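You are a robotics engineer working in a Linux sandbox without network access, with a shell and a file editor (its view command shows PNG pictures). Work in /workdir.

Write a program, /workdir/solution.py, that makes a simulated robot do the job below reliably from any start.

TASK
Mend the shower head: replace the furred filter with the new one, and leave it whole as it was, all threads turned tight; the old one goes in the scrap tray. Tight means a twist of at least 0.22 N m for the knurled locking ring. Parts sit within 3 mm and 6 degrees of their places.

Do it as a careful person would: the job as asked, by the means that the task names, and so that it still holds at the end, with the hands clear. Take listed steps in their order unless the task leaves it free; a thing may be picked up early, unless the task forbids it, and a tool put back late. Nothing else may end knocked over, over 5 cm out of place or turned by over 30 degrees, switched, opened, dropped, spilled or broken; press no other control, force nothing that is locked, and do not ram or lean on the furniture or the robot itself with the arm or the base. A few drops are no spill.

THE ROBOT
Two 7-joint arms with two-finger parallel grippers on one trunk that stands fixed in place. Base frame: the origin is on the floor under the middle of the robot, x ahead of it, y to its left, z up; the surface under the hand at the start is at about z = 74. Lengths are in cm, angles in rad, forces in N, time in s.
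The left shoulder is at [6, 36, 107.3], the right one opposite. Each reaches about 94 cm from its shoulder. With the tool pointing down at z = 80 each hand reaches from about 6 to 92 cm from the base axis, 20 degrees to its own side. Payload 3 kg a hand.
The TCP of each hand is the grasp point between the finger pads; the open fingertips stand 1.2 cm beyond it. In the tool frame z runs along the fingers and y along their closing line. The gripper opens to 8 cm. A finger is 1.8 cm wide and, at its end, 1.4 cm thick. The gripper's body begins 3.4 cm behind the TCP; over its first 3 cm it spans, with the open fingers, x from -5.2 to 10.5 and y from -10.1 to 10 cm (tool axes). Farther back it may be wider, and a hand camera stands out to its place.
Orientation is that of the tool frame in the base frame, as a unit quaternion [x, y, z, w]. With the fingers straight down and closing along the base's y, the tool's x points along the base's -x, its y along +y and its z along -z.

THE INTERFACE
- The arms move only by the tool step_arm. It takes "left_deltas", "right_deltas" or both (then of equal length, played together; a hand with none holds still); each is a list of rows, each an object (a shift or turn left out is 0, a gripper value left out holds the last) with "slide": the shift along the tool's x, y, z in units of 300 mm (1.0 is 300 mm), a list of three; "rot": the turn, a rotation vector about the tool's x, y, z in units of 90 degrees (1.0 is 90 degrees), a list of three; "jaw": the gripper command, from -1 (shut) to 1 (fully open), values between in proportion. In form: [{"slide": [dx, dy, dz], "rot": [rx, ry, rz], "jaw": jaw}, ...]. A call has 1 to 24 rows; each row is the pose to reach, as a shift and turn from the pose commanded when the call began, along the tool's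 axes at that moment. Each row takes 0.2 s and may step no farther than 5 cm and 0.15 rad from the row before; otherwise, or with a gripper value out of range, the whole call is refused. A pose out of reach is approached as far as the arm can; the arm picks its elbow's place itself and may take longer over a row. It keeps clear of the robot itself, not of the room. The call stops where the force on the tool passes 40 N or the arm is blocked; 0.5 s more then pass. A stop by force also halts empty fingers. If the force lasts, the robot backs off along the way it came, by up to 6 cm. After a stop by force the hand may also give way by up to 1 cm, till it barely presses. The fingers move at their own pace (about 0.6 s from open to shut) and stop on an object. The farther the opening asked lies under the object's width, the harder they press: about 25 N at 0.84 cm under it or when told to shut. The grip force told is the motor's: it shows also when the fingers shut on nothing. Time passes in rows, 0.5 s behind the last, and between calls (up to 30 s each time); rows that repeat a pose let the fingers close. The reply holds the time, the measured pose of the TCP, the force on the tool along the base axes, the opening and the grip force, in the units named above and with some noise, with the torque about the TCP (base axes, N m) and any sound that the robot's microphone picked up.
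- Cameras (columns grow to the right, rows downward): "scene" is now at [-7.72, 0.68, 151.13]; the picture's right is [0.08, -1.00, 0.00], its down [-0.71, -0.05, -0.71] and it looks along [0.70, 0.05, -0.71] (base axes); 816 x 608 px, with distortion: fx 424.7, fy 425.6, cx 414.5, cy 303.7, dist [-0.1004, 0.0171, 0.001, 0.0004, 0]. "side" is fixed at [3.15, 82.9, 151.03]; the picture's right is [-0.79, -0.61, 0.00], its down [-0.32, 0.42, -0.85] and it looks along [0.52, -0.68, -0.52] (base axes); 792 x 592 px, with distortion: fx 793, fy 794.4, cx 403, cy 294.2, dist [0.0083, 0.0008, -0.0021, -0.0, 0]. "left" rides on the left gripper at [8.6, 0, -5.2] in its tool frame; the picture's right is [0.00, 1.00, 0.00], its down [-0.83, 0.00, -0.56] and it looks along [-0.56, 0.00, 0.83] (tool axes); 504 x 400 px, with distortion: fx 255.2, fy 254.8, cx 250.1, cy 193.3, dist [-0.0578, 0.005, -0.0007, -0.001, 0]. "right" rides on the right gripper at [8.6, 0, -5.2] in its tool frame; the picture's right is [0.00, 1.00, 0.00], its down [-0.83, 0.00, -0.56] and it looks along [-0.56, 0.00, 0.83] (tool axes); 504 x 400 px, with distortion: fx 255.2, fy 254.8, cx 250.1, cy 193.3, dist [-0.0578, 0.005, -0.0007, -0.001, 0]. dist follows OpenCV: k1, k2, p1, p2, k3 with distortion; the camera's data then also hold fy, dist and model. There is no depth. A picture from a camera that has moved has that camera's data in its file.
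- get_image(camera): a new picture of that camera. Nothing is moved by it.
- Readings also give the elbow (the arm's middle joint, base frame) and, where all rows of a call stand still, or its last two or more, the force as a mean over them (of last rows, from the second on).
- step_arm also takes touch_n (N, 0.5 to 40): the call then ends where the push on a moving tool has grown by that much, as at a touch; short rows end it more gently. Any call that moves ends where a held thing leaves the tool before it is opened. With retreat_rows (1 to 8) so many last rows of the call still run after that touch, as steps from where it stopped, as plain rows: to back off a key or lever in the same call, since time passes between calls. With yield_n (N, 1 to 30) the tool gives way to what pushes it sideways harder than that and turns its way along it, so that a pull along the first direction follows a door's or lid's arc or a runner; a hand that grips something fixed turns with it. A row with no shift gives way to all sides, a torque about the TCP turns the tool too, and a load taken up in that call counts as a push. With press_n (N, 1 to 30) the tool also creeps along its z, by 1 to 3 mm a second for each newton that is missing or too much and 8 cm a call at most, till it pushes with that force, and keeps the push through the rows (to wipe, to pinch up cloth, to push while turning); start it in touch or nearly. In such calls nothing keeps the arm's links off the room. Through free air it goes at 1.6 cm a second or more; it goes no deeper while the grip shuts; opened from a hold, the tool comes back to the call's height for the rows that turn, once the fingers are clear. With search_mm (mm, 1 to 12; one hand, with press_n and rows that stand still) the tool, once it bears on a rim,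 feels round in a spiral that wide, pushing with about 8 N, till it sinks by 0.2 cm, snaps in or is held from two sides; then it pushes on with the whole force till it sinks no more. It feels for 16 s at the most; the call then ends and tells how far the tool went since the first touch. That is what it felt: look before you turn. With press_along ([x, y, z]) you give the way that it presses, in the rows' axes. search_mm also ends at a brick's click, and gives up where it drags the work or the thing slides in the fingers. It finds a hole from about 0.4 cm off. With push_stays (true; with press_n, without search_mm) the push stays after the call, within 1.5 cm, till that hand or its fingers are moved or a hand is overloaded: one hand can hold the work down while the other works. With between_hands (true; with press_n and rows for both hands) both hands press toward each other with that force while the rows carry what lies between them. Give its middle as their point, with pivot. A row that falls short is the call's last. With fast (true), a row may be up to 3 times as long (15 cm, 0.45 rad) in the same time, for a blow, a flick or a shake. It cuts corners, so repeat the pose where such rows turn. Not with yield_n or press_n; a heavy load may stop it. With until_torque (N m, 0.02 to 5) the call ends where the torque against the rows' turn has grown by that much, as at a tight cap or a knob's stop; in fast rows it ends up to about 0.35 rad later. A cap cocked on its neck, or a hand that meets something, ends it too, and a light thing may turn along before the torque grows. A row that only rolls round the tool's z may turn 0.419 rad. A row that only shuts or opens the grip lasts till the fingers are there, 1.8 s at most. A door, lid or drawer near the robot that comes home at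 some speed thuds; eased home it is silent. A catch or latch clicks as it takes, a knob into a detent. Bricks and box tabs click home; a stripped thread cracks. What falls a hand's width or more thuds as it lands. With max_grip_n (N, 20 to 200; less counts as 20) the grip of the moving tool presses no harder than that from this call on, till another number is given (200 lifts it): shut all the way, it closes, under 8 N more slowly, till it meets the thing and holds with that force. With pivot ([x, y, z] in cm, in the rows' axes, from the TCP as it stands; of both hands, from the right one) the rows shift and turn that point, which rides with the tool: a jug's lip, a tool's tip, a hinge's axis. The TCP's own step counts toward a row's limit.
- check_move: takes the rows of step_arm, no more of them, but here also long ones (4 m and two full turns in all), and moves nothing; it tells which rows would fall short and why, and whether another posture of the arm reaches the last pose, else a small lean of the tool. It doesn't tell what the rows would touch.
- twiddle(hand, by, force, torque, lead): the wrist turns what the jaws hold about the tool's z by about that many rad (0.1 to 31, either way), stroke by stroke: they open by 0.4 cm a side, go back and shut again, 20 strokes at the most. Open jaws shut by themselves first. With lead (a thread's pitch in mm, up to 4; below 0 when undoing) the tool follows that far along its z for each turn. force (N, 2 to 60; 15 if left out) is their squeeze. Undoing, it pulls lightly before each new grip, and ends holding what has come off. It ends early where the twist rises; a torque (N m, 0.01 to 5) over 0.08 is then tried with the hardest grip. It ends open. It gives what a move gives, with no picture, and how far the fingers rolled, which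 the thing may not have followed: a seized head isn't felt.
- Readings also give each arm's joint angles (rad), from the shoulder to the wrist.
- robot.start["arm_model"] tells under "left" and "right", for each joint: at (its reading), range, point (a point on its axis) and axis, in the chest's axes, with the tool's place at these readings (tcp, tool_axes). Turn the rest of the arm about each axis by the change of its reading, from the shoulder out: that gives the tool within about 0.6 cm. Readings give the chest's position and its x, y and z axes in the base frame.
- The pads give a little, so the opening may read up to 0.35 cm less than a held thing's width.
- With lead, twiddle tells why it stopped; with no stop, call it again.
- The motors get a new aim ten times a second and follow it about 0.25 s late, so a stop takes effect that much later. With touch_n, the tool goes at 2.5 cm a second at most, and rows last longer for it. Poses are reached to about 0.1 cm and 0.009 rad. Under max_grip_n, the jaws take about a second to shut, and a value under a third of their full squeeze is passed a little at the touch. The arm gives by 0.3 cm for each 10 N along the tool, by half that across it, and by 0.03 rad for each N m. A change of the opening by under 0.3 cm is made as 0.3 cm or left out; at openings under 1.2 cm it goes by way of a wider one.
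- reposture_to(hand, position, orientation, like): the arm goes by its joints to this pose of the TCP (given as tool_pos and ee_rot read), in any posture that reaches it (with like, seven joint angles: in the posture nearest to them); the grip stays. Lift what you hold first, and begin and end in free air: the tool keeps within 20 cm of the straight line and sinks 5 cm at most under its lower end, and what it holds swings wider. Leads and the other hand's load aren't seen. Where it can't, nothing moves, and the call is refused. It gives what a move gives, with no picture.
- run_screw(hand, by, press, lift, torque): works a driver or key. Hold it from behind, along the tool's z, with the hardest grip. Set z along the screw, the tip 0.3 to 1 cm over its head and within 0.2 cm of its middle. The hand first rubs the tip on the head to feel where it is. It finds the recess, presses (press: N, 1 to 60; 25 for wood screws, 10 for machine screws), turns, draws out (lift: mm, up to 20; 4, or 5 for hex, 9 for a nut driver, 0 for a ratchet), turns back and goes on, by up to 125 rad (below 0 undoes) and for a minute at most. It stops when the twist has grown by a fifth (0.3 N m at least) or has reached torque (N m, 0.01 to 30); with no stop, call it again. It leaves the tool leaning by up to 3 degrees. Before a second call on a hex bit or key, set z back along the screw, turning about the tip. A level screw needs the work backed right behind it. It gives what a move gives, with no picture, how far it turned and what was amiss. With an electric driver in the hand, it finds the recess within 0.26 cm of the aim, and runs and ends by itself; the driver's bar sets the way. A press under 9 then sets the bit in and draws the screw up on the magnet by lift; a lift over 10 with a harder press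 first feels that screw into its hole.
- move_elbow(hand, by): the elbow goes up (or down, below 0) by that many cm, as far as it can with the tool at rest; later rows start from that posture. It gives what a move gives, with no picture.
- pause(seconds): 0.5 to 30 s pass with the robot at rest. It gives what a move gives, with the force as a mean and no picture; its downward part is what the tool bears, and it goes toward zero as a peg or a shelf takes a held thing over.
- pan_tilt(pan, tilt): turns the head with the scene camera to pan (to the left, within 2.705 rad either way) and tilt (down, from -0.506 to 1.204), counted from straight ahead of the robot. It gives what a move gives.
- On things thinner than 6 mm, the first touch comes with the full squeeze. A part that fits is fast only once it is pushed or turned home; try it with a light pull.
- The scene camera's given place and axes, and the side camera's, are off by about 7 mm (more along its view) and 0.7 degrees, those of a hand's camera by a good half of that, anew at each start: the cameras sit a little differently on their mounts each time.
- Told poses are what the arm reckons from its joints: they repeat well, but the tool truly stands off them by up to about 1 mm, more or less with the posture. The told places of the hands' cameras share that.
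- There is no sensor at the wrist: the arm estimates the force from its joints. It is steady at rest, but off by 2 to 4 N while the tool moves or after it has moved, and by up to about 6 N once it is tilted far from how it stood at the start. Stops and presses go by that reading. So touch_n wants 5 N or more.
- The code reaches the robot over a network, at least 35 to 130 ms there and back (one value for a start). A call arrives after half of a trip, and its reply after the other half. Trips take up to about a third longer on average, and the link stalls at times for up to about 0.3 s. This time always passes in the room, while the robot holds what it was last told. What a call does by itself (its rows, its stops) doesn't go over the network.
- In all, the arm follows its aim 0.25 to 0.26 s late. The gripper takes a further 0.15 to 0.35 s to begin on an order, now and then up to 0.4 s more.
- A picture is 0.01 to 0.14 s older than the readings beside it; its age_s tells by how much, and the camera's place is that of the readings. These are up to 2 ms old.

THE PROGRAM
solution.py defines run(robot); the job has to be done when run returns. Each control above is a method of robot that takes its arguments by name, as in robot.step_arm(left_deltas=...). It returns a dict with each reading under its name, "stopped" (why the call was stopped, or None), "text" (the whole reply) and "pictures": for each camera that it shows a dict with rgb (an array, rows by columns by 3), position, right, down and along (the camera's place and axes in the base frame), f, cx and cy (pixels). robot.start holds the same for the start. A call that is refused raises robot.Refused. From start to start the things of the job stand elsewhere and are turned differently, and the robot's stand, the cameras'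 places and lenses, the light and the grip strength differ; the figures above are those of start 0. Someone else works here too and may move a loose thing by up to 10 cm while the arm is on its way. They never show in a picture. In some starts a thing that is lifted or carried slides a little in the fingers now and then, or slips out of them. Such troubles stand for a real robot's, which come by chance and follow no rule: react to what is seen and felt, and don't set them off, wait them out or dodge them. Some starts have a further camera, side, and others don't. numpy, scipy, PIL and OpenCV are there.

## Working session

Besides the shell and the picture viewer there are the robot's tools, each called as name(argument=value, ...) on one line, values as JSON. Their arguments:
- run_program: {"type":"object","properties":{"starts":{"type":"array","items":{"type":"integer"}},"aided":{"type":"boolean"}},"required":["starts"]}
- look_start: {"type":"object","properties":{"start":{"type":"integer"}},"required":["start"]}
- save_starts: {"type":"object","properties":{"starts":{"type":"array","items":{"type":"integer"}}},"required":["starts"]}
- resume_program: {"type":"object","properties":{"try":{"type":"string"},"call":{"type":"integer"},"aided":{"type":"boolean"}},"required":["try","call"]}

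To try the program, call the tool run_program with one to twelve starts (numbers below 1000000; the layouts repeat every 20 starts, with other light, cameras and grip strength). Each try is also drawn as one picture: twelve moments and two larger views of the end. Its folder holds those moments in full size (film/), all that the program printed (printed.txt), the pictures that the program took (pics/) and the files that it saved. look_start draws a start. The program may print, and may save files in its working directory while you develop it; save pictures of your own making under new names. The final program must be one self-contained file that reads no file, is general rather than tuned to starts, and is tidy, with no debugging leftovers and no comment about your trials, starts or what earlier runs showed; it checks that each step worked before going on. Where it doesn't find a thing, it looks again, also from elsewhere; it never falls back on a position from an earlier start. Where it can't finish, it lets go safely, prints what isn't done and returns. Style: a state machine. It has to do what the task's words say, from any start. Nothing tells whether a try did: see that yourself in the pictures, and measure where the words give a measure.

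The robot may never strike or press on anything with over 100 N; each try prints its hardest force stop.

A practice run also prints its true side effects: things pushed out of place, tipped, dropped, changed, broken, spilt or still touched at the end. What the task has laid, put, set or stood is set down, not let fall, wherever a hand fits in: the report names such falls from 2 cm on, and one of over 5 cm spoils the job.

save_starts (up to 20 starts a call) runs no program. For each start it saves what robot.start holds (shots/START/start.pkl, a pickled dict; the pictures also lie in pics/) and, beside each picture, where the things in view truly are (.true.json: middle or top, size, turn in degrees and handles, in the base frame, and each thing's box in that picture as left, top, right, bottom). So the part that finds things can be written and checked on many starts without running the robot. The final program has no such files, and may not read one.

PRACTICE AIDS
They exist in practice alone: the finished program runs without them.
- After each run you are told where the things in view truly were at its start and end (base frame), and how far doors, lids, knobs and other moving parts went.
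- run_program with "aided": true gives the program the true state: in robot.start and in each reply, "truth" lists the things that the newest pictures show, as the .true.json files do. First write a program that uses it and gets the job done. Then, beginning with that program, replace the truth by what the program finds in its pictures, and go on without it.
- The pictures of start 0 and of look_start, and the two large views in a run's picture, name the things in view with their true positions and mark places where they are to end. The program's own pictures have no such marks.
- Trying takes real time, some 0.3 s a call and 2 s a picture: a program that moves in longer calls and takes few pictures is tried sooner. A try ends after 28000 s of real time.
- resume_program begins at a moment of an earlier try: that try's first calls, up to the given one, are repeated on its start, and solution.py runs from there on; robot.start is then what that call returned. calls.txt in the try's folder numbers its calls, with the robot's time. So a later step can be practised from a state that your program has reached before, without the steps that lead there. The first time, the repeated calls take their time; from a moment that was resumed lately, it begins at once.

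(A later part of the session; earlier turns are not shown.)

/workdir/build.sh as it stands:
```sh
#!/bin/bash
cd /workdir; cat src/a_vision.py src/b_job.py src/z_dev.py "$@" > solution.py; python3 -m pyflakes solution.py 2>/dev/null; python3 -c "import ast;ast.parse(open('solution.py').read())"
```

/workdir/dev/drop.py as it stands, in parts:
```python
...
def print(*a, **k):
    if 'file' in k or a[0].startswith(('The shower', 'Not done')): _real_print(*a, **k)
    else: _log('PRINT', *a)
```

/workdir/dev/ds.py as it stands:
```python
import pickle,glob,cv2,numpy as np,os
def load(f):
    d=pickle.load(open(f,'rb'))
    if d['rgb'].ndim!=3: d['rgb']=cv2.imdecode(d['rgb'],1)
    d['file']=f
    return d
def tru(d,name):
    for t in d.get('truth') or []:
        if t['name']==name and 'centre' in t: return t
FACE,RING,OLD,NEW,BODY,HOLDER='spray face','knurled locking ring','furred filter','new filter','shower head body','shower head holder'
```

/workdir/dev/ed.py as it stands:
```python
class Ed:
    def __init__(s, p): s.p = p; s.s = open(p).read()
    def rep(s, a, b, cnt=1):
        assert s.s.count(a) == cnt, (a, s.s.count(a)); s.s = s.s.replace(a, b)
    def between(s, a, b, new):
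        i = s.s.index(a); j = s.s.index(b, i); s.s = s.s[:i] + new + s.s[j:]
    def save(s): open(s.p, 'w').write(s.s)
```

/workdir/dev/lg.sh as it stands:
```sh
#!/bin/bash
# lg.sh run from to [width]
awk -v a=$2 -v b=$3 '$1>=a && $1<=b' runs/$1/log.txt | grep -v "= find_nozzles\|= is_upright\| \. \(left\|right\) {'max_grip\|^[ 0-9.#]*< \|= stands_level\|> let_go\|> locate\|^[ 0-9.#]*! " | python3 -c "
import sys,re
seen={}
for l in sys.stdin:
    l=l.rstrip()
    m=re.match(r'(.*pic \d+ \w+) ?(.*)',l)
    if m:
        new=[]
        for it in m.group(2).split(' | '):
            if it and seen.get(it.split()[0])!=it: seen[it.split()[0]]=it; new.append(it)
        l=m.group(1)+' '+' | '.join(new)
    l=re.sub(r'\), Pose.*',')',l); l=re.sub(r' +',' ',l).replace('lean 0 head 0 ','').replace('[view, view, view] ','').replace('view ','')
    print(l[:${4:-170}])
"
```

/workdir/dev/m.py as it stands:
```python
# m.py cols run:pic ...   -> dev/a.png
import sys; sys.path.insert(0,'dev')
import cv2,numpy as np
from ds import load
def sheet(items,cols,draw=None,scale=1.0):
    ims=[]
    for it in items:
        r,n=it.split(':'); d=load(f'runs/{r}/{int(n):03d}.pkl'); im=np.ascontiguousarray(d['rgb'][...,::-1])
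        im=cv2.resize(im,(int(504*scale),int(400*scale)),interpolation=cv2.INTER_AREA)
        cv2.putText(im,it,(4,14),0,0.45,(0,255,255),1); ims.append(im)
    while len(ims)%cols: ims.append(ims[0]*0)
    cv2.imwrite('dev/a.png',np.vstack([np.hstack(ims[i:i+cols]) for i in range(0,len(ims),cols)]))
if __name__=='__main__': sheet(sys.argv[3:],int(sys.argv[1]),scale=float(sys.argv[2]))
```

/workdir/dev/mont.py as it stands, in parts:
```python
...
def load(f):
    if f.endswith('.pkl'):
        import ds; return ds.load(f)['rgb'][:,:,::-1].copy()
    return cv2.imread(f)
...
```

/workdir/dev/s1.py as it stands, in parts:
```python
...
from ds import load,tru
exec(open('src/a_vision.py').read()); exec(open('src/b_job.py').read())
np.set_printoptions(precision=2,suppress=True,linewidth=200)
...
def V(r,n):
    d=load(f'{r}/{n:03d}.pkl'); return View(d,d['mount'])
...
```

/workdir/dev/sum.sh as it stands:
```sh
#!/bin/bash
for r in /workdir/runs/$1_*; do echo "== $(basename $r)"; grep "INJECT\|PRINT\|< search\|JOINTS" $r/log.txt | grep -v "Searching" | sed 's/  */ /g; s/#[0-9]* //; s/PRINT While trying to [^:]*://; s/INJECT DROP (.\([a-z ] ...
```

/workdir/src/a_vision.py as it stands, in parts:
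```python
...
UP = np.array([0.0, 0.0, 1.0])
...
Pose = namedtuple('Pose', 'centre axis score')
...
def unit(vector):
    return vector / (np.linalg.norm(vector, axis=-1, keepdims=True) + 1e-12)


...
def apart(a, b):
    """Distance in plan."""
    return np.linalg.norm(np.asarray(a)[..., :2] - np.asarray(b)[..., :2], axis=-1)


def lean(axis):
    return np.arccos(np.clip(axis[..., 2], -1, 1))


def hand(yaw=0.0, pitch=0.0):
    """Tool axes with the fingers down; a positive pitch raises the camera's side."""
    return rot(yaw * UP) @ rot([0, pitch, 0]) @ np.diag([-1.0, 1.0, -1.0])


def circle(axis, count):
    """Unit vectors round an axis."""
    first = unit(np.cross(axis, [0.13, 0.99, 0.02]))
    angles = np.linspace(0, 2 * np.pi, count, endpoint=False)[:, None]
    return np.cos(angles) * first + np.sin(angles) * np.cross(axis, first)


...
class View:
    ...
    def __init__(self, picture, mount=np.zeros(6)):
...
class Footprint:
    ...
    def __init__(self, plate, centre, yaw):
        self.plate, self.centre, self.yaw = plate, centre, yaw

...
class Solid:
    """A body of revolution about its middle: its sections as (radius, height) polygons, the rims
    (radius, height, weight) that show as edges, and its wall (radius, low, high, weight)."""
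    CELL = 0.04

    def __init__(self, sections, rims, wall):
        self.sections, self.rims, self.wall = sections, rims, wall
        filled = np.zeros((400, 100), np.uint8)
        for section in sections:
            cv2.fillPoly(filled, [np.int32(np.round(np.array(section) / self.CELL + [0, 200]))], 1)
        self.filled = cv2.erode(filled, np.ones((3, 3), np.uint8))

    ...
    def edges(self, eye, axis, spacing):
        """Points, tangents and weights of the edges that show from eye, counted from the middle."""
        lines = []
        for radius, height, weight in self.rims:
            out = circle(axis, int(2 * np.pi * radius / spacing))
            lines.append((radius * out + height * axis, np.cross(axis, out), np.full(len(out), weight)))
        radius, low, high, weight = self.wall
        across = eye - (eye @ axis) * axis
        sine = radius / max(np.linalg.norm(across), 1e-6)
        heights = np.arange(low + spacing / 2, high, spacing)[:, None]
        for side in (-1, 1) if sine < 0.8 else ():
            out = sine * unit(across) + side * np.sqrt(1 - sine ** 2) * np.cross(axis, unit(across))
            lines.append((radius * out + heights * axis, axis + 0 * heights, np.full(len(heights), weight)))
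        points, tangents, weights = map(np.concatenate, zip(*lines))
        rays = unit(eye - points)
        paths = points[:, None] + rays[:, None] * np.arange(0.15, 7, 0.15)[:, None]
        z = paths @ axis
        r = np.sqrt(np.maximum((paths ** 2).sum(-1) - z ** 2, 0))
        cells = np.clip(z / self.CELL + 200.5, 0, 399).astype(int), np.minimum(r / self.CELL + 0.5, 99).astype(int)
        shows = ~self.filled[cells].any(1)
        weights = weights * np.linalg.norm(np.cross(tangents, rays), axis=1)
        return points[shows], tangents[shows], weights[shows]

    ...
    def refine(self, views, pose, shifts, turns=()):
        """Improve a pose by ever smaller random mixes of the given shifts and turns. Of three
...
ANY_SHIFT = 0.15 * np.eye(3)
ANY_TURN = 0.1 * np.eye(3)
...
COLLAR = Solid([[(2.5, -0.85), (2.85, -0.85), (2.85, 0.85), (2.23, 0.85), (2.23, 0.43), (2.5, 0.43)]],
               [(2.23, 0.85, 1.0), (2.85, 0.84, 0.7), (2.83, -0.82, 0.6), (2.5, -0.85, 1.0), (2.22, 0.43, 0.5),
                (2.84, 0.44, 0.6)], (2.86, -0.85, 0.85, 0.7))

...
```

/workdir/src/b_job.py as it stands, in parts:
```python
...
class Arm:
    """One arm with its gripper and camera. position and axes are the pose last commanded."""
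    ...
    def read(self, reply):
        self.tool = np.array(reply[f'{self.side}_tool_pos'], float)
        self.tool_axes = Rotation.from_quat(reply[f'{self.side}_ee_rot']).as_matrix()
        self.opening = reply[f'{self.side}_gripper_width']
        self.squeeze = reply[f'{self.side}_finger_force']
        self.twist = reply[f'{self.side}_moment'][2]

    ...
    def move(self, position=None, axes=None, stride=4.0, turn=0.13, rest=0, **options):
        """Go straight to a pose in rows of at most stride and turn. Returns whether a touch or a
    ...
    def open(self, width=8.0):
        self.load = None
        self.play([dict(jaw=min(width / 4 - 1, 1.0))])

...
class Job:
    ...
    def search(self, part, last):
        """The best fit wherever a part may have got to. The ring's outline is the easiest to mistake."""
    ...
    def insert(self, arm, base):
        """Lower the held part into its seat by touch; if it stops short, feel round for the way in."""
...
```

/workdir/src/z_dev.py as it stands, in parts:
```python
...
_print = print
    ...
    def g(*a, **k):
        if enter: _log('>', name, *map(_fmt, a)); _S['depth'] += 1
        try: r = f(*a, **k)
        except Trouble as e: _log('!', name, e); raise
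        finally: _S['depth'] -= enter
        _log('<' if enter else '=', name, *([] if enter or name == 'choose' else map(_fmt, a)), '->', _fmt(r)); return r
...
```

```bash
cd /workdir; dev/sum.sh 034
```

```text
== 034_start35
 109 DROP locking ring;
 765 < search -> Pose([ 77.66 -64.66 77.21] lean 110 head 180 s 0.47)
 786  the locking ring is no longer where it was seen.
1166 < search -> Pose([ 77.91 -64.67 76.75] lean 110 head 180 s 0.48)
1186  the locking ring is no longer where it was seen.
2035 < search -> Pose([54.86 16.15 76.89] lean 111 head -179 s 0.46)
2058  the locking ring is no longer where it was seen.
2136 < search -> Pose([42.17 0.77 74.81] lean 0 head 161 s 0.61)2161 DROP spray face;2212 DROP furred filter;
2248 < search -> Pose([ 66.91 -10.68 75.43] lean 90 head -1 s 0.54)
2298 < search -> Pose([ 56.91 -32.96 76.07] lean 90 head 74 s 0.56)2320 DROP new filter;2370 DROP spray face;2456 DROP locking ring;
2504  the left arm falls short by 6 cm.
2509  the left arm falls short by 6 cm.
2514  the left arm falls short by 6 cm.
2519  the left arm falls short by 6 cm.
2524  the left arm falls short by 6 cm.
2529  the left arm falls short by 6 cm.
2535  the left arm falls short by 6 cm.
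2540  the left arm falls short by 6 cm.
2545  the left arm falls short by 6 cm.
2550  the left arm falls short by 6 cm.
2555  the left arm falls short by 6 cm.
2560  the left arm falls short by 6 cm.
2565  the left arm falls short by 6 cm.
2571  the left arm falls short by 6 cm.
2577 PRINT Not done: turn the locking ring tight; check the closed head.
2577 JOINTS (array([-0.53, -1.64, -2.26, 0.77, -2.2 , -0.33, -1.55]), array([2.87, 1.15, 0.79, 2.96, 0.6 , 1.58, 2.08])) (array([-0.46, -0.63, -0.64, 1. , -0.37, 0.21, -1
== 034_start39
 112 DROP locking ring;
 382 < search -> Pose([53.92 3.39 76.04] lean 151 head -49 s 0.58)
 951 < search -> Pose([60.62 35.9 76.71] lean 109 head 95 s 0.49)
 971  the locking ring is no longer where it was seen.
1051 < search -> Pose([62.03 36.14 77.12] lean 109 head 95 s 0.48)
1076  the fingers did not close on the locking ring.
1513 < search -> Pose([ 63.01 -23.74 78.22] lean 100 head -159 s 0.47)
1536  the locking ring is no longer where it was seen.
1623 < search -> Pose([ 54.13 -19.11 76.63] lean 65 head -70 s 0.49)
1623  neither hand can get at the locking ring.
1653 < search -> Pose([ 54.27 -19.04 76.83] lean 66 head -72 s 0.48)
1653  neither hand can get at the locking ring.
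1683 < search -> Pose([ 54.37 -18.93 76.96] lean 66 head -71 s 0.50)
1706  the fingers did not close on the locking ring.
1723 < search -> Pose([ 53.86 -18.38 78.26] lean 114 head 111 s 0.47)
1744  the locking ring is no longer where it was seen.
1760 < search -> Pose([ 54.63 -18.74 77.1 ] lean 64 head -70 s 0.51)
1779  the locking ring is no longer where it was seen.
1795 < search -> Pose([ 55.14 -18.63 77.03] lean 65 head -70 s 0.46)
1826  the fingers did not close on the locking ring.
1844 < search -> Pose([ 54.58 -18.12 78.23] lean 114 head 111 s 0.47)
1870  the locking ring is no longer where it was seen.
1887 < search -> Pose([ 54.56 -18.83 76.94] lean 64 head -69 s 0.47)
1887  neither hand can get at the locking ring.
1918 < search -> Pose([ 54.32 -18.94 76.98] lean 66 head -69 s 0.47)
1950  the fingers did not close on the locking ring.
1959 PRINT Not done: set the locking ring aside; set the spray face aside; put the furred filter in the scrap tray; fit the new filter; fit the spray face; put the lockin
1959 JOINTS (array([-0.04, -1.24, -2.31, 0.8 , -1.26, 0.08, -2.43]), array([2.86, 1.11, 0.49, 2.84, 2.25, 1.44, 2.08])) (array([-0.74, -0.58, -0.2 , 1.07, -2.02, -0.04, -
== 034_start40
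 108 DROP locking ring;
 124 < search -> Pose([65.29 4.27 76.18] lean 27 head -177 s 0.55) 189 DROP spray face;
 250 < search -> Pose([53.61 16.14 75.78] lean 179 head -11 s 0.65)
 309 < search -> Pose([40.94 13.13 76.33] lean 95 head -106 s 0.52) 381 DROP furred filter; 435 DROP new filter;
 476 < search -> Pose([70. 15.63 75.7 ] lean 100 head -99 s 0.59)
 528 < search -> Pose([41.19 -1.75 75.71] lean 92 head -108 s 0.57) 618 DROP spray face; 672 DROP locking ring;
 811 PRINT The shower head is mended.
 811 JOINTS (array([-1.41, -1.38, -2.31, 1.26, -2.04, 0.11, -1.11]), array([2.86, 1.07, 2.19, 2.71, 1.9 , 1.56, 2.07])) (array([-0.27, -0.55, -0.23, 0.96, -0.3 , 0.92, -1
== 034_start41
 107 DROP locking ring; 167 DROP spray face;
 228 < search -> Pose([53.82 -7.2 75.89] lean 179 head 21 s 0.66)
 286 < search -> Pose([50.64 -6.85 76.44] lean 94 head -105 s 0.53) 357 DROP furred filter;
 375  the hand met something on its way to the furred filter. 436 DROP new filter; 485 DROP spray face;
 517  the left arm falls short by 9 cm.
 548  the left arm falls short by 8 cm.
 578  the left arm falls short by 9 cm.
 610  the left arm falls short by 9 cm.
 642  the left arm falls short by 8 cm.
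 673  the left arm falls short by 9 cm.
 703  the left arm falls short by 9 cm.
 734  the left arm falls short by 8 cm.
 763  the left arm falls short by 8 cm.
 792  the left arm falls short by 9 cm.
 823  the left arm falls short by 9 cm.
 854  the left arm falls short by 9 cm.
 886  the left arm falls short by 8 cm.
 889 PRINT Not done: fit the spray face; put the locking ring on; turn the locking ring tight; check the closed head.
 889 JOINTS (array([-0.04, -1.17, -2.32, 1.4 , -1.33, 0.17, -1.07]), array([2.86, 1.12, 0.51, 2.69, 1.87, 1.4 , 2.08])) (array([-0.33, -0.55, -0.2 , 0.72, -0.33, 0.83, -0
== 034_start42
 115 DROP locking ring; 180 DROP spray face;
 298 < search -> Pose([62.84 5.79 76.58] lean 147 head -42 s 0.70)
 362 < search -> Pose([44.2 13.84 76.24] lean 95 head -108 s 0.58) 437 DROP furred filter;
 455 < search -> Pose([71.6 4.33 83.76] lean 76 head -0 s 0.54)
 504 < search -> Pose([ 71.86 -19.22 75.93] lean 90 head 74 s 0.49) 531 DROP new filter; 586 DROP spray face; 644 DROP locking ring;
 814 PRINT The shower head is mended.
 814 JOINTS (array([-2.09, -0.99, -0.97, 1.31, -0.93, 0.33, -1.07]), array([1.46, 1.03, 2.31, 2.68, 1.7 , 1.61, 2.08])) (array([-0.31, -0.54, -0.12, 1.03, -0.69, 0.88, -1
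== 034_start43
 112 DROP locking ring; 185 DROP spray face;
 776  the spray face is nowhere to be seen.
1330  the spray face is nowhere to be seen.
1938  the spray face is nowhere to be seen.
2569  the spray face is nowhere to be seen.
3189 < search -> Pose([34.68 29.9 77.56] lean 99 head 10 s 0.36)
3212  the spray face is no longer where it was seen.
3789 < search -> Pose([34.63 29.52 77.52] lean 103 head 13 s 0.39)
3815  the spray face is no longer where it was seen.
4403  the spray face is nowhere to be seen.
4930  the spray face is nowhere to be seen.
5472  the spray face is nowhere to be seen.
6014  the spray face is nowhere to be seen.
6574  the spray face is nowhere to be seen.
7091  the spray face is nowhere to be seen.
7590  the spray face is nowhere to be seen.
7609 PRINT Not done: set the spray face aside; put the furred filter in the scrap tray; fit the new filter; fit the spray face; put the locking ring on; turn the locking 
7609 JOINTS (array([-2.48, -1.02, -0.51, 1.31, -0.96, 0.2 , -1.65]), array([1.13, 0.9 , 2.5 , 3.03, 1.03, 1.25, 2.08])) (array([-0.37, -0.62, -0.93, 1.44, -0.61, 0.51, -1
```

```bash
cd /workdir && cat > dev/hy.py <<'EOF'
import sys,glob; sys.path.insert(0,'dev')
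import pickle
for r in sys.argv[1:]:
    last=None; out=[]
    for f in sorted(glob.glob(f'runs/{r}/[0-9]*.pkl'))[:70]:
        d=pickle.load(open(f,'rb'))
        T={t['name']:t for t in d.get('truth') or [] if 'centre' in t}
        h=T.get('shower head holder') or T.get('shower head body'); g=T.get('knurled locking ring')
        if h:
            y=h.get('yaw',h.get('turn'))
            if last is None or abs(y-last)>3: out.append((f[-7:-4],y,g and g['centre'][2])); last=y
    print(r,out)
EOF
python3 dev/hy.py 034_start42 034_start43 034_start35 034_start40; dev/lg.sh 034_start43 55 125 | cut -c1-150 | head -40; grep "max_grip" runs/034_start4[23]/log.txt | awk '$2<125' | cut -c1-150 | head -24
```

```text
034_start42 [('001', -73.0, 81.9), ('019', 46.0, 83.5)]
034_start43 [('001', -97.0, 81.9), ('019', -37.0, 83.5), ('020', 16.0, 83.6)]
034_start35 [('001', -126.0, 81.9)]
034_start40 [('001', -125.0, 81.9)]
 112.6 #65 pic 14 left body [63.7, -4.2, 79.2] t0 | new [62.6, 16.6, 75.8] t0 | face [63.8, -4.2, 83.7] t0 | ring [63.7, -4.2, 82.5] t0
 112.6 #65 = face_stays left -> True
 112.6 #65 > remove_ring
 112.6 #65 > put_down left
 112.6 #65 INJECT DROP ('locking ring', False)
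 115.1 #66 PRINT While trying to set the locking ring aside: the locking ring left the fingers.
 116.9 #68 > remove_ring
 116.9 #68 > find_standing locking ring [63.64 -4.34 89.35]
 117.6 #69 > reach_ring left 0.00
 118.4 #70 > find_head left spray face 0.00
 120.4 #72 pic 15 left face [63.7, -4.3, 83.7] t0
 124.0 #73 . left {'touch_n': 10} [63.68, -4.32, 83.08] F [-0.9, 0.0, 1.3] M [0.04, -0.01, 0.23] w 7.98 0.0
 124.0 #74 pic 16 left 
 124.0 #74 > unscrew
 124.0 #74 > reach_ring left -1.70
runs/034_start42/log.txt:  54.4 #34    . left {'max_grip_n': 60} [71.16, 4.02, 82.46] F [1.5, -0.1, 1.9] M [0.09, 0.25, 0.16] w 5.68 43.9 
runs/034_start42/log.txt:  63.8 #38    . left {'max_grip_n': 30} [71.16, 4.04, 82.57] F [-1.5, -0.6, 0.5] M [0.12, 0.01, -0.1] w 5.68 26.3 
runs/034_start42/log.txt:  71.5 #42    . left {'max_grip_n': 30} [71.2, 4.03, 82.6] F [-1.0, 0.6, 0.3] M [-0.09, 0.13, 0.18] w 5.6 26.0 
runs/034_start42/log.txt:  79.9 #46    . left {'max_grip_n': 30} [71.18, 4.02, 82.71] F [-0.4, -0.2, 0.5] M [0.13, 0.09, 0.13] w 5.6 26.7 
runs/034_start42/log.txt:  87.7 #50    . left {'max_grip_n': 30} [71.15, 4.03, 82.79] F [0.0, 0.7, 0.9] M [-0.27, 0.01, -0.07] w 5.68 26.0 
runs/034_start42/log.txt:  94.8 #54    . left {'max_grip_n': 30} [71.16, 4.07, 82.8] F [0.6, 0.0, 0.5] M [-0.12, 0.01, 0.05] w 5.72 28.7 
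runs/034_start42/log.txt: 102.1 #58    . left {'max_grip_n': 30} [71.17, 4.06, 82.94] F [-0.3, 1.0, -1.2] M [-0.06, 0.08, 0.09] w 5.76 27.3 
runs/034_start42/log.txt: 109.8 #62    . left {'max_grip_n': 30} [71.2, 4.05, 83.04] F [-0.2, 0.1, 0.0] M [-0.03, 0.16, 0.05] w 5.76 26.3 
runs/034_start43/log.txt:  54.9 #34    . left {'max_grip_n': 60} [63.68, -4.3, 82.49] F [0.0, 1.7, 1.7] M [-0.14, -0.04, 0.1] w 5.75 23.7 
runs/034_start43/log.txt:  64.0 #38    . left {'max_grip_n': 30} [63.68, -4.35, 82.53] F [-2.2, 0.1, 1.2] M [-0.03, -0.21, 0.27] w 5.75 23.7 
runs/034_start43/log.txt:  71.0 #42    . left {'max_grip_n': 30} [63.65, -4.29, 82.57] F [0.1, 0.9, -0.1] M [-0.05, -0.13, 0.09] w 5.69 23.8 
runs/034_start43/log.txt:  78.3 #46    . left {'max_grip_n': 30} [63.66, -4.32, 82.69] F [-1.1, -0.2, 0.4] M [0.04, 0.0, 0.08] w 5.64 23.8 
runs/034_start43/log.txt:  85.5 #50    . left {'max_grip_n': 30} [63.71, -4.29, 82.76] F [-1.6, -0.2, 1.5] M [0.09, -0.35, -0.05] w 5.59 23.9 
runs/034_start43/log.txt:  92.7 #54    . left {'max_grip_n': 30} [63.68, -4.32, 82.83] F [-1.1, 0.5, 1.1] M [0.07, -0.15, 0.12] w 5.67 24.0 
runs/034_start43/log.txt:  99.9 #58    . left {'max_grip_n': 30} [63.66, -4.35, 82.89] F [0.3, -0.4, 1.1] M [0.1, -0.1, 0.06] w 5.72 24.0 
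runs/034_start43/log.txt: 107.3 #62    . left {'max_grip_n': 30} [63.69, -4.28, 82.97] F [-0.6, 0.5, 0.7] M [0.09, -0.08, 0.21] w 5.75 23.7 
```

```bash
cd /workdir && awk '$1>=120 && $1<=190' runs/034_start43/log.txt | grep -v "find_nozzles\|find_head\|> reach" | sed 's/  */ /g; s/body [^|]*| new [^|]*| //' | cut -c1-170 | head -40; python3 dev/m.py 3 0.9 034_start43:16 034_start43:18 034_start43:19 034_start42:16 034_start42:19 034_start42:20
```

```text
 120.4 #72 pic 15 left face [63.7, -4.3, 83.7] t0 | ring [63.7, -4.2, 82.5] t0
 124.0 #73 . left {'touch_n': 10} [63.68, -4.32, 83.08] F [-0.9, 0.0, 1.3] M [0.04, -0.01, 0.23] w 7.98 0.0 
 124.0 #74 pic 16 left face [63.7, -4.3, 83.7] t0 | ring [63.7, -4.2, 82.5] t0
 124.0 #74 < reach_ring -> 82.54
 124.0 #74 < find_standing -> Pose([63.65 -4.37 82.54] lean 0 head 0 s 1.00)
 124.0 #74 < locate -> Pose([63.65 -4.37 82.54] lean 0 head 0 s 1.00)
 124.0 #74 < remove_ring -> State.UNSCREW
 124.0 #74 > unscrew 
 130.5 #78 pic 17 left face [63.7, -4.3, 83.7] t0 | ring [63.7, -4.2, 82.5] t0
 134.2 #79 . left {'touch_n': 10} [63.61, -4.42, 83.09] F [-0.3, 1.6, 0.8] M [0.01, 0.0, 0.04] w 7.98 0.0 
 134.2 #80 pic 18 left face [63.7, -4.3, 83.7] t0 | ring [63.7, -4.2, 82.5] t0
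 134.2 #80 < reach_ring -> 82.53
 137.0 #81 . left {'max_grip_n': 60} [63.61, -4.41, 83.11] F [-0.1, 1.4, 1.4] M [0.04, 0.01, 0.05] w 5.75 23.4 
 142.2 #84 pic 19 left face [63.4, -4.6, 83.7] t0 | ring [63.3, -4.7, 83.5] t0
 142.2 #84 = face_stays left -> False
 148.8 #88 . left {'max_grip_n': 30} [63.59, -4.42, 83.03] F [0.7, 0.6, 0.0] M [-0.01, 0.1, 0.19] w 5.75 24.1 
 153.9 #91 pic 20 left face [63.7, -4.3, 83.7] t1 | ring [63.7, -4.2, 83.6] t0
 153.9 #91 = face_stays left -> True
 153.9 #91 < unscrew -> State.REMOVE_RING
 153.9 #91 > remove_ring 
 153.9 #91 > put_down left
 155.6 #93 = choose -> Grasp([47.9 0.96 75.45] z [ 0. 0. -1.] y [0. 1. 0.])
 163.3 #95 . left {'touch_n': 12} [47.88, 0.95, 77.51] F [-1.5, 0.8, -0.6] M [-0.17, -0.16, 0.22] w 5.56 19.7 
 166.1 #96 . left {'touch_n': 5} [47.87, 0.95, 75.9] F [-0.7, -0.4, 0.7] M [0.0, -0.04, 0.1] w 5.56 19.6 stopped in row 11 (left hand): the force on the tool changed by a
 169.6 #99 < put_down -> None
 169.6 #99 > locate locking ring
 169.6 #99 > find_standing locking ring [47.87 0.95 75.3 ]
 171.2 #102 pic 21 left face [63.8, -4.4, 83.7] t0 | ring [48.0, 1.0, 74.8] t0
 171.2 #102 = fit_upright view [47.87 0.95 74.85] 2 -> [Pose([47.98 0.87 74.85] lean 0 head 0 s 0.52)]
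 171.2 #102 = is_upright view locking ring Pose([47.98 0.87 74.85] lean 0 head 0 s 0.52) -> True
 171.2 #102 = stands_level view Pose([47.98 0.87 74.85] lean 0 head 0 s 0.52) 0.70 0.16 -> True
 171.2 #102 < find_standing -> Pose([47.98 0.87 74.85] lean 0 head 0 s 0.52)
 171.2 #102 < locate -> Pose([47.98 0.87 74.85] lean 0 head 0 s 0.52)
 171.2 #102 < remove_ring -> State.REMOVE_FACE
 171.2 #102 > remove_face 
 171.2 #102 > locate spray face
 171.2 #102 > find_standing spray face [63.61 -4.41 83.7 ]
 174.1 #105 pic 22 left face [63.8, -4.4, 83.7] t0 | ring [48.0, 1.0, 74.8] t0
 174.1 #105 = fit_upright view [63.61 -4.41 83.7 ] 1.50 -> [Pose([63.74 -4.51 83.7 ] lean 0 head 0 s 0.62), Pose([61.75 -4.84 83.7 ] lean 0 head 0 s 0.21), Pose([65.45 -4
 174.1 #105 = is_upright view spray face Pose([63.74 -4.51 83.7 ] lean 0 head 0 s 0.62) -> True
```

View /workdir/dev/a.png

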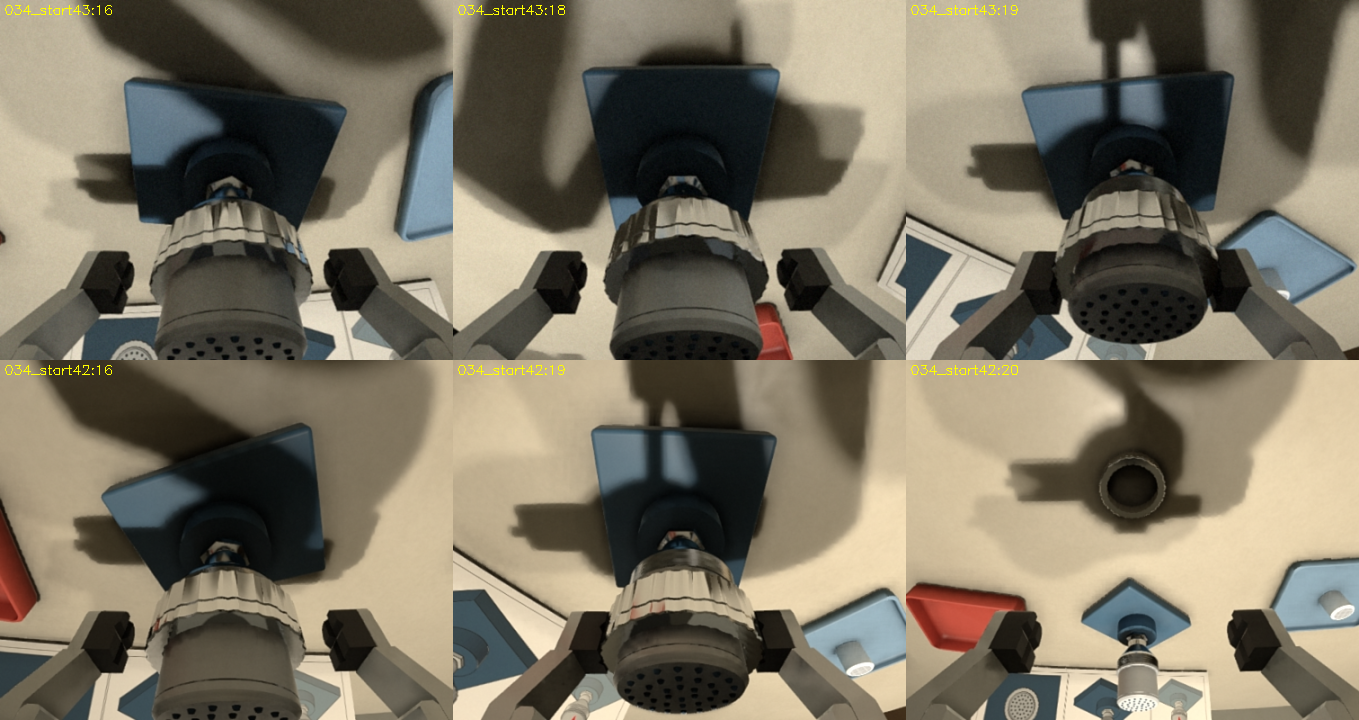

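```bash
cd /workdir && python3 dev/hy.py 028_start15 031_start15 034_start41 032_start36 032_start37 032_start38; grep -n "^81\b\|^ *81[ .:]" runs/034_start43/calls.txt | cut -c1-200; cat > dev/y2.py <<'EOF'
def run(robot):
    arm = Arm(robot, 'left'); p = arm.position.copy(); y = arm.yaw
    def show(tag):
        r = robot.pause(seconds=0.5); arm.read(r)
        T = {t['name']: t for t in robot.get_image(camera='left')['truth'] if 'centre' in t}
        _print(tag, 'z', arm.tool[2], 'yaw %.2f' % arm.yaw, 'Fz', r['left_ft_force'][2], 'Mz', arm.twist, [(k.split()[-1], v['centre'][2], v['yaw'] if 'yaw' in v else v) for k, v in T.items() if k.split()[-1] in ('ring', 'holder', 'face')])
    show('start')
    if MODE == 'lift':
        for dz in (0.2, 0.5, 1.0): arm.move(p + dz * UP, stride=0.2); show(f'lift {dz}')
        arm.move(p, stride=0.2); show('down')
    for k in range(1, 9):
        arm.move(p, hand(y + 0.15 * k), turn=0.05); show('turn')
MODE = 'lift'
EOF
./build.sh dev/y2.py
```

```text
028_start15 [('001', -126.0, 81.9)]
031_start15 [('001', -126.0, 81.9)]
034_start41 [('001', -139.0, 81.9), ('019', -15.0, 83.6)]
032_start36 [('001', -19.0, 81.9)]
032_start37 [('001', -142.0, 81.9)]
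032_start38 [('001', -121.0, 81.9)]
81:81 137.0 s step_arm
```

resume_program(try="034_start43", call=81, aided=true)

```text
start 43: the program ran to its end; ended at 167 s after 38 calls; force stops 0; side effects: shower ring is still touched; picture: runs/035_start43/film.png
truly, at the start (base frame, cm): shower head holder middle [63.7, -4.2, 75.8], turned -97.0 degrees; shower head body middle [63.7, -4.2, 79.2], turned -97.0 degrees; new filter middle [62.6, 16.6, 75.8], turned -74.0 degrees; spray face middle [63.7, -4.2, 83.7], turned -97.0 degrees; knurled locking ring middle [63.7, -4.2, 81.9], turned -97.0 degrees; scrap tray top [68.0, -33.5, 74.4], turned -73.0 degrees; scrap tray middle [68.0, -33.5, 75.2], turned -73.0 degrees; spares tray middle [62.6, 16.6, 74.6], turned -74.0 degrees; shower head leaflet middle [90.8, -0.9, 87.3], turned -83.0 degrees; guest towel middle [69.4, -58.5, 76.4], its own corners [[57.7, -54.5, 74.7], [59.3, -64.9, 74.7], [80.0, -64.9, 76.5], [81.9, -52.6, 78.9]], 26% lying open; laundry tub middle [69.5, -58.7, 77.2], turned -90.0 degrees
truly, at the end (base frame, cm): shower head holder middle [62.6, -3.5, 75.8], turned -74.0 degrees; shower head body middle [62.5, -3.5, 79.2], turned -70.0 degrees; new filter middle [62.6, 16.6, 75.8], turned -74.0 degrees; spray face middle [62.5, -3.6, 83.7], turned -75.0 degrees; knurled locking ring middle [62.5, -3.5, 82.6], turned 20.0 degrees; scrap tray top [68.0, -33.5, 74.4], turned -73.0 degrees; spares tray middle [62.6, 16.6, 74.6], turned -74.0 degrees; shower head leaflet middle [90.8, -0.9, 87.3], turned -83.0 degrees; scrap tray middle [68.0, -33.5, 75.2], turned -73.0 degrees; guest towel middle [69.4, -58.5, 76.4], its own corners [[57.7, -54.5, 74.7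], [59.3, -64.9, 74.7], [80.0, -64.9, 76.5], [81.9, -52.6, 78.9]], 26% lying open; laundry tub middle [69.5, -58.7, 77.2], turned -90.0 degrees
start z 83.1 yaw -1.70 Fz 1.3 Mz 0.05 [('holder', 75.8, -97.0), ('face', 83.7, -102.0), ('ring', 82.5, -9.0)]
lift 0.2 z 83.16 yaw -1.70 Fz -0.9 Mz 0.05 [('holder', 75.8, -97.0), ('face', 83.8, -102.0), ('ring', 82.6, -9.0)]
lift 0.5 z 83.54 yaw -1.70 Fz -2.0 Mz 0.04 [('holder', 75.8, -97.0), ('face', 84.1, -102.0), ('ring', 82.9, -9.0)]
lift 1.0 z 84.13 yaw -1.70 Fz -2.9 Mz 0.03 [('holder', 75.8, -97.0), ('face', 84.7, -102.0), ('ring', 83.5, -9.0)]
down z 83.13 yaw -1.69 Fz -1.9 Mz 0.03 [('holder', 75.8, -97.0), ('face', 83.7, -102.0), ('ring', 82.5, -9.0)]
turn z 83.15 yaw -1.55 Fz -0.7 Mz -0.28 [('holder', 75.8, -97.0), ('face', 83.7, -98.0), ('ring', 82.6, -3.0)]
turn z 83.15 yaw -1.39 Fz 0.8 Mz -0.02 [('holder', 75.8, -97.0), ('face', 83.7, -98.0), ('ring', 82.6, -3.0)]
turn z 83.16 yaw -1.26 Fz -0.2 Mz -0.6 [('holder', 75.8, -93.0), ('face', 83.7, -94.0), ('ring', 82.5, 1.0)]
turn z 83.16 yaw -1.11 Fz -0.2 Mz -0.56 [('holder', 75.8, -89.0), ('face', 83.7, -90.0), ('ring', 82.5, 5.0)]
turn z 83.16 yaw -0.96 Fz -1.0 Mz -0.48 [('holder', 75.8, -84.0), ('face', 83.7, -85.0), ('ring', 82.5, 10.0)]
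turn z 83.16 yaw -0.79 Fz -1.1 Mz -0.3 [('holder', 75.8, -80.0), ('face', 83.7, -81.0), ('ring', 82.6, 13.0)]
turn z 83.16 yaw -0.64 Fz -0.8 Mz -0.29 [('holder', 75.8, -77.0), ('face', 83.7, -79.0), ('ring', 82.6, 16.0)]
turn z 83.19 yaw -0.49 Fz 2.2 Mz -0.3 [('holder', 75.8, -74.0), ('face', 83.7, -75.0), ('ring', 82.6, 20.0)]
```

```bash
cd /workdir && cat > dev/y2.py <<'EOF'
def run(robot):
    arm = Arm(robot, 'left'); p = arm.position.copy(); y = arm.yaw
    def show(tag):
        r = robot.pause(seconds=0.5); arm.read(r)
        T = {t['name'].split()[-1]: t for t in robot.get_image(camera='left')['truth'] if 'centre' in t}
        _print(tag, 'Fz', r['left_ft_force'][2], 'Mz', arm.twist, *[f"{k[0]} {T[k]['centre'][2]} {T[k]['yaw']:.0f}" for k in ('holder', 'body', 'face', 'ring') if k in T])
    for dz, dy in STEPS:
        arm.move(p + dz * UP, hand(y + dy), stride=0.2, turn=0.05); show(f'{dz} {dy}:')
STEPS = [(0.25, 0), (0.25, 0.1), (0.25, 0.2), (0.25, 0.3), (0.25, 0.5), (0.25, 0.7), (0.25, 1.0), (0.25, 1.3), (1.0, 1.3)]
EOF
./build.sh dev/y2.py
```

```text
(no output)
```

resume_program(try="034_start43", call=81, aided=true)

```text
start 43: the program ran to its end; ended at 160 s after 27 calls; force stops 0; side effects: shower ring is still touched; picture: runs/036_start43/film.png
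truly, at the start (base frame, cm): shower head holder middle [63.7, -4.2, 75.8], turned -97.0 degrees; shower head body middle [63.7, -4.2, 79.2], turned -97.0 degrees; new filter middle [62.6, 16.6, 75.8], turned -74.0 degrees; spray face middle [63.7, -4.2, 83.7], turned -97.0 degrees; knurled locking ring middle [63.7, -4.2, 81.9], turned -97.0 degrees; scrap tray top [68.0, -33.5, 74.4], turned -73.0 degrees; scrap tray middle [68.0, -33.5, 75.2], turned -73.0 degrees; spares tray middle [62.6, 16.6, 74.6], turned -74.0 degrees; shower head leaflet middle [90.8, -0.9, 87.3], turned -83.0 degrees; guest towel middle [69.4, -58.5, 76.4], its own corners [[57.7, -54.5, 74.7], [59.3, -64.9, 74.7], [80.0, -64.9, 76.5], [81.9, -52.6, 78.9]], 26% lying open; laundry tub middle [69.5, -58.7, 77.2], turned -90.0 degrees
truly, at the end (base frame, cm): shower head holder middle [63.7, -4.2, 75.8], turned -97.0 degrees; shower head body middle [63.7, -4.2, 79.2], turned -97.0 degrees; new filter middle [62.6, 16.6, 75.8], turned -74.0 degrees; spray face middle [63.6, -4.3, 83.7], turned -93.0 degrees; knurled locking ring middle [63.5, -4.3, 83.5], turned 62.0 degrees; scrap tray top [68.0, -33.5, 74.4], turned -73.0 degrees; spares tray middle [62.6, 16.6, 74.6], turned -74.0 degrees; shower head leaflet middle [90.8, -0.9, 87.3], turned -83.0 degrees; scrap tray middle [68.0, -33.5, 75.2], turned -73.0 degrees; guest towel middle [69.4, -58.5, 76.4], its own corners [[57.7, -54.5, 74.7], [59.3, -64.9, 74.7], [80.0, -64.9, 76.5], [81.9, -52.6, 78.9]], 26% lying open; laundry tub middle [69.5, -58.7, 77.2], turned -90.0 degrees
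0.25 0: Fz -3.0 Mz 0.02 h 75.8 -97 b 79.3 -96 f 83.8 -102 r 82.7 -9
0.25 0.1: Fz -1.9 Mz -0.05 h 75.8 -97 b 79.4 -93 f 83.9 -99 r 82.7 -4
0.25 0.2: Fz -0.5 Mz 0.05 h 75.8 -97 b 79.2 -94 f 83.7 -99 r 82.8 -2
0.25 0.3: Fz 0.3 Mz -0.01 h 75.8 -97 b 79.2 -96 f 83.7 -92 r 82.7 4
0.25 0.5: Fz 0.1 Mz 0.12 h 75.8 -97 b 79.2 -96 f 83.7 -92 r 82.8 15
0.25 0.7: Fz 0.4 Mz 0.15 h 75.8 -97 b 79.2 -97 f 83.7 -95 r 82.7 27
0.25 1.0: Fz 0.6 Mz 0.08 h 75.8 -97 b 79.2 -97 f 83.7 -102 r 82.7 45
0.25 1.3: Fz -1.1 Mz 0.16 h 75.8 -97 b 79.2 -97 f 83.7 -93 r 82.7 62
1.0 1.3: Fz -0.4 Mz 0.12 h 75.8 -97 b 79.2 -97 f 83.7 -93 r 83.5 62
```

```bash
cd /workdir && for r in 35 39; do echo == $r; dev/lg.sh 034_start$r 108 2140 | grep "ring \[\|glimpse\|fit_lying\|put_down\|take" | grep -v "> find_\|fit_upr" | sed 's/#[0-9]* //; s/locking ring //; s/body [^|]*| //' | cut -c1-120 | awk 'NR<=13 || /pic/'; done
```

```text
== 35
 116.4 pic 15 left new [63.2, 16.2, 75.8] t0 | face [54.5, -4.9, 83.7] t0 | ring [42.3, 0.7, 74.8] t0
 122.9 > search [52.59 -3.44 89.37]
 133.4 = fit_lying [54.46 -4.88 83. ] -> Pose([54.28 -4.8 83.23] lean 23 head -177 s 0.29)
 162.3 = glimpse [52.59 -3.44 74. ] 25 -> [Pose([73.46 21.09 77.25] lean 90 head -61 s 0.61)
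 197.2 = fit_lying [73.46 21.09 74. ] -> Pose([70.18 21.46 76.16] lean 88 head -180 s 0.33)
 220.8 = fit_lying [70.18 21.46 74. ] -> Pose([70.22 18.39 77.26] lean 80 head 2 s 0.37)
 253.1 = fit_lying [ 72.55 -28.55 74. ] -> Pose([ 69.2 -29.53 76.44] lean 99 head 123 s 0.26)
 285.0 = fit_lying [41.12 -6.37 74. ] -> Pose([38.98 -8.74 78.4 ] lean 117 head 69 s 0.26)
 309.3 = glimpse [72. 0. 74.] 25 -> [Pose([90.93 1.06 77.25] lean 90 head 93 s 0.58)
 335.9 = fit_lying [84.35 -0.31 74. ] -> Pose([86.46 1.42 77.73] lean 72 head -82 s 0.29)
 366.1 = fit_lying [62.24 0.09 74. ] -> Pose([64. 3.19 76.54] lean 63 head 77 s 0.08)
 390.6 = fit_lying [56.85 17.92 74.4 ] -> Pose([56.63 16.19 77.97] lean 94 head -177 s 0.42)
 410.4 = glimpse [52. 0. 74.] 25 -> [Pose([72.94 24.46 77.25] lean 90 head -61 s 0.61)
== 39
 111.1 pic 14 left new [63.7, 27.7, 75.8] t0 | face [59.5, 0.1, 83.7] t0 | ring [59.5, 0.2, 83.5] t1
 111.1 > put_down left
 119.8 pic 15 left face [59.5, 0.0, 83.7] t0 | ring [53.9, 3.3, 76.1] t151
 126.6 > search [57.21 0.7 89.38]
 137.2 = fit_lying [59.56 0.07 83. ] -> Pose([59.45 0.08 83.16] lean 30 head -171 s 0.28)
 162.3 = glimpse [57.21 0.7 74. ] 25 -> [Pose([82.64 -1.53 77.25] lean 90 head 90 s 0.65)
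 197.1 = fit_lying [82.64 -1.53 74. ] -> Pose([78.46 -3.77 78.11] lean 58 head 4 s 0.39)
 218.9 = fit_lying [78.46 -3.77 74. ] -> Pose([79.17 -5.97 76.96] lean 58 head 2 s 0.42)
 250.1 = fit_lying [39.86 7.89 74. ] -> Pose([43.48 11.25 77.23] lean 123 head -158 s 0.29)
 276.2 = fit_lying [37.27 4. 74. ] -> Pose([40.4 6.95 78.09] lean 121 head -155 s 0.31)
 299.6 = glimpse [72. 0. 74.] 25 -> [Pose([91.6 -1.5 77.25] lean 90 head 89 s 0.74)
 326.8 = fit_lying [ 64.51 -25.11 74. ] -> None
 358.4 = fit_lying [ 62.77 -20.65 74. ] -> Pose([ 63.81 -23.17 76.15] lean 114 head -155 s 0.30)
 433.4 pic 45 left ring [48.6, 3.4, 76.9] t90
```

```bash
cd /workdir && python3 - <<'EOF'
import sys; sys.path.insert(0,'dev')
from ed import Ed
e=Ed('src/a_vision.py')
e.rep('''    (radius, height, weight) that show as edges, and its wall (radius, low, high, weight)."""''','''    (radius, height, weight) that show as edges, its wall (radius, low, high, weight) and the weight
    of the knurls along that wall."""''')
e.rep('''    def __init__(self, sections, rims, wall):
        self.sections, self.rims, self.wall = sections, rims, wall''','''    def __init__(self, sections, rims, wall, knurls=0.0):
        self.sections, self.rims, self.wall, self.knurls = sections, rims, wall, knurls''')
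e.rep('''        across = eye - (eye @ axis) * axis
''','''        if self.knurls:
            out = circle(axis, int(2 * np.pi * radius / spacing))
            lines.append((radius * out, axis + 0 * out, self.knurls * np.maximum(out @ unit(eye), 0)))
        across = eye - (eye @ axis) * axis
''')
e.rep("(2.86, -0.85, 0.85, 0.7))","(2.86, -0.85, 0.85, 0.7), knurls=2.5)")
e.save()
EOF
cat > dev/s4.py <<'EOF'
exec(open('dev/s1.py').read().split("if __name__")[0])
import re
def parse(r):
    pics=[];T={}
    for l in open(r+'/log.txt'):
        m=re.search(r' pic (\d+) \w+ (.*)',l)
        if m:
            pics.append(int(m.group(1)))
            for k,v,t in re.findall(r'(\w+) \[([^\]]*)\] t(\d+)',m.group(2)): T[k]=(np.array(eval(v)),int(t))
        m=re.search(r'= fit_lying .* locking ring \[[^\]]*\] +-> Pose\(\[([^\]]*)\] lean (\d+) head (-?\d+) s ([.\d]+)',l)
        if m and float(m.group(4))>0.4:
            t,h=np.radians([int(m.group(2)),int(m.group(3))])
            yield pics[-3:],Pose(np.array(m.group(1).split(),float),np.array([np.sin(t)*np.cos(h),np.sin(t)*np.sin(h),np.cos(t)]),float(m.group(4))),T.get('ring')
C=[(r,)+c for r in ['runs/034_start35','runs/034_start39','runs/034_start40','runs/033_start33','runs/033_start38'] for c in parse(r)]
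seen=[];cases=[]
for r,pics,p,t in C:
    if any(apart(p.centre,q)<2 for q in seen): continue
    seen.append(p.centre); cases.append((r,pics,p,apart(p.centre,t[0])<1))
cases.append(('runs/033_start0',[65,66,67],Pose(np.array([76.6,-12.7,76.9]),None,0),True))
for n in (45,): cases.append(('runs/034_start39',[n],Pose(np.array([48.6,3.4,76.9]),None,0),True))
for r,pics,p,true in cases:
    views=[V(r,n) for n in pics]; out=[]
    for k in (0,1.5,2.5,4):
        COLLAR.knurls=k
        starts=[p] if p.axis is not None else [p._replace(axis=a) for a in circle(UP,16)]
        out.append(max(COLLAR.refine(views,q,ANY_SHIFT,ANY_TURN).score for q in starts))
    print(r[5:],pics[0],'TRUE ' if true else 'false',p.centre,round(np.degrees(lean(p.axis))) if p.axis is not None else 90,np.array(out))
EOF
python3 dev/s4.py
```

```text
034_start35 41 false [56.63 16.19 77.97] 94 [0.4  0.31 0.26 0.22]
034_start35 55 false [ 51.15 -35.32  77.48] 109 [0.5  0.36 0.3  0.23]
034_start35 58 false [ 52.98 -37.89  76.33] 67 [0.42 0.31 0.25 0.17]
034_start35 64 false [ 79.13 -38.09  77.64] 63 [0.48 0.26 0.22 0.17]
034_start35 71 false [76.17 -9.24 76.56] 113 [0.42 0.29 0.23 0.17]
034_start35 80 false [ 77.66 -64.66  77.21] 110 [0.46 0.25 0.17 0.04]
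034_start35 89 false [ 51.63 -64.42  77.6 ] 104 [0.48 0.28 0.23 0.18]
034_start35 108 false [ 87.3  -42.41  76.41] 89 [0.43 0.3  0.24 0.18]
034_start35 148 false [ 51.69 -66.65  76.67] 79 [0.42 0.3  0.25 0.19]
034_start35 220 false [33.44 39.1  77.66] 74 [0.42 0.3  0.26 0.19]
034_start35 234 false [54.96 13.69 76.51] 101 [0.42 0.28 0.16 0.1 ]
034_start35 241 TRUE  [42.17  0.77 74.81] 0 [0.61 0.6  0.59 0.59]
034_start39 25 false [79.17 -5.97 76.96] 58 [0.43 0.29 0.23 0.18]
034_start39 41 TRUE  [53.92  3.39 76.04] 151 [0.58 0.56 0.56 0.55]
034_start39 85 false [ 64.52 -23.37  76.32] 89 [0.46 0.34 0.29 0.19]
034_start39 88 false [ 65.05 -25.59  77.26] 111 [0.41 0.27 0.21 0.16]
034_start39 104 false [60.62 35.9  76.71] 109 [0.49 0.34 0.28 0.21]
034_start39 128 false [50.29 40.98 76.94] 68 [0.42 0.32 0.28 0.23]
034_start39 134 false [57.17 32.43 76.4 ] 114 [0.43 0.3  0.24 0.18]
034_start39 182 false [ 54.13 -19.11  76.63] 65 [0.49 0.29 0.2  0.11]
034_start40 16 TRUE  [65.29  4.27 76.18] 27 [0.56 0.55 0.55 0.54]
033_start33 64 TRUE  [61.68 20.66 75.24] 1 [0.54 0.53 0.52 0.51]
033_start0 65 TRUE  [ 76.6 -12.7  76.9] 90 [0.38 0.37 0.37 0.37]
034_start39 45 TRUE  [48.6  3.4 76.9] 90 [0.27 0.31 0.33 0.34]
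```

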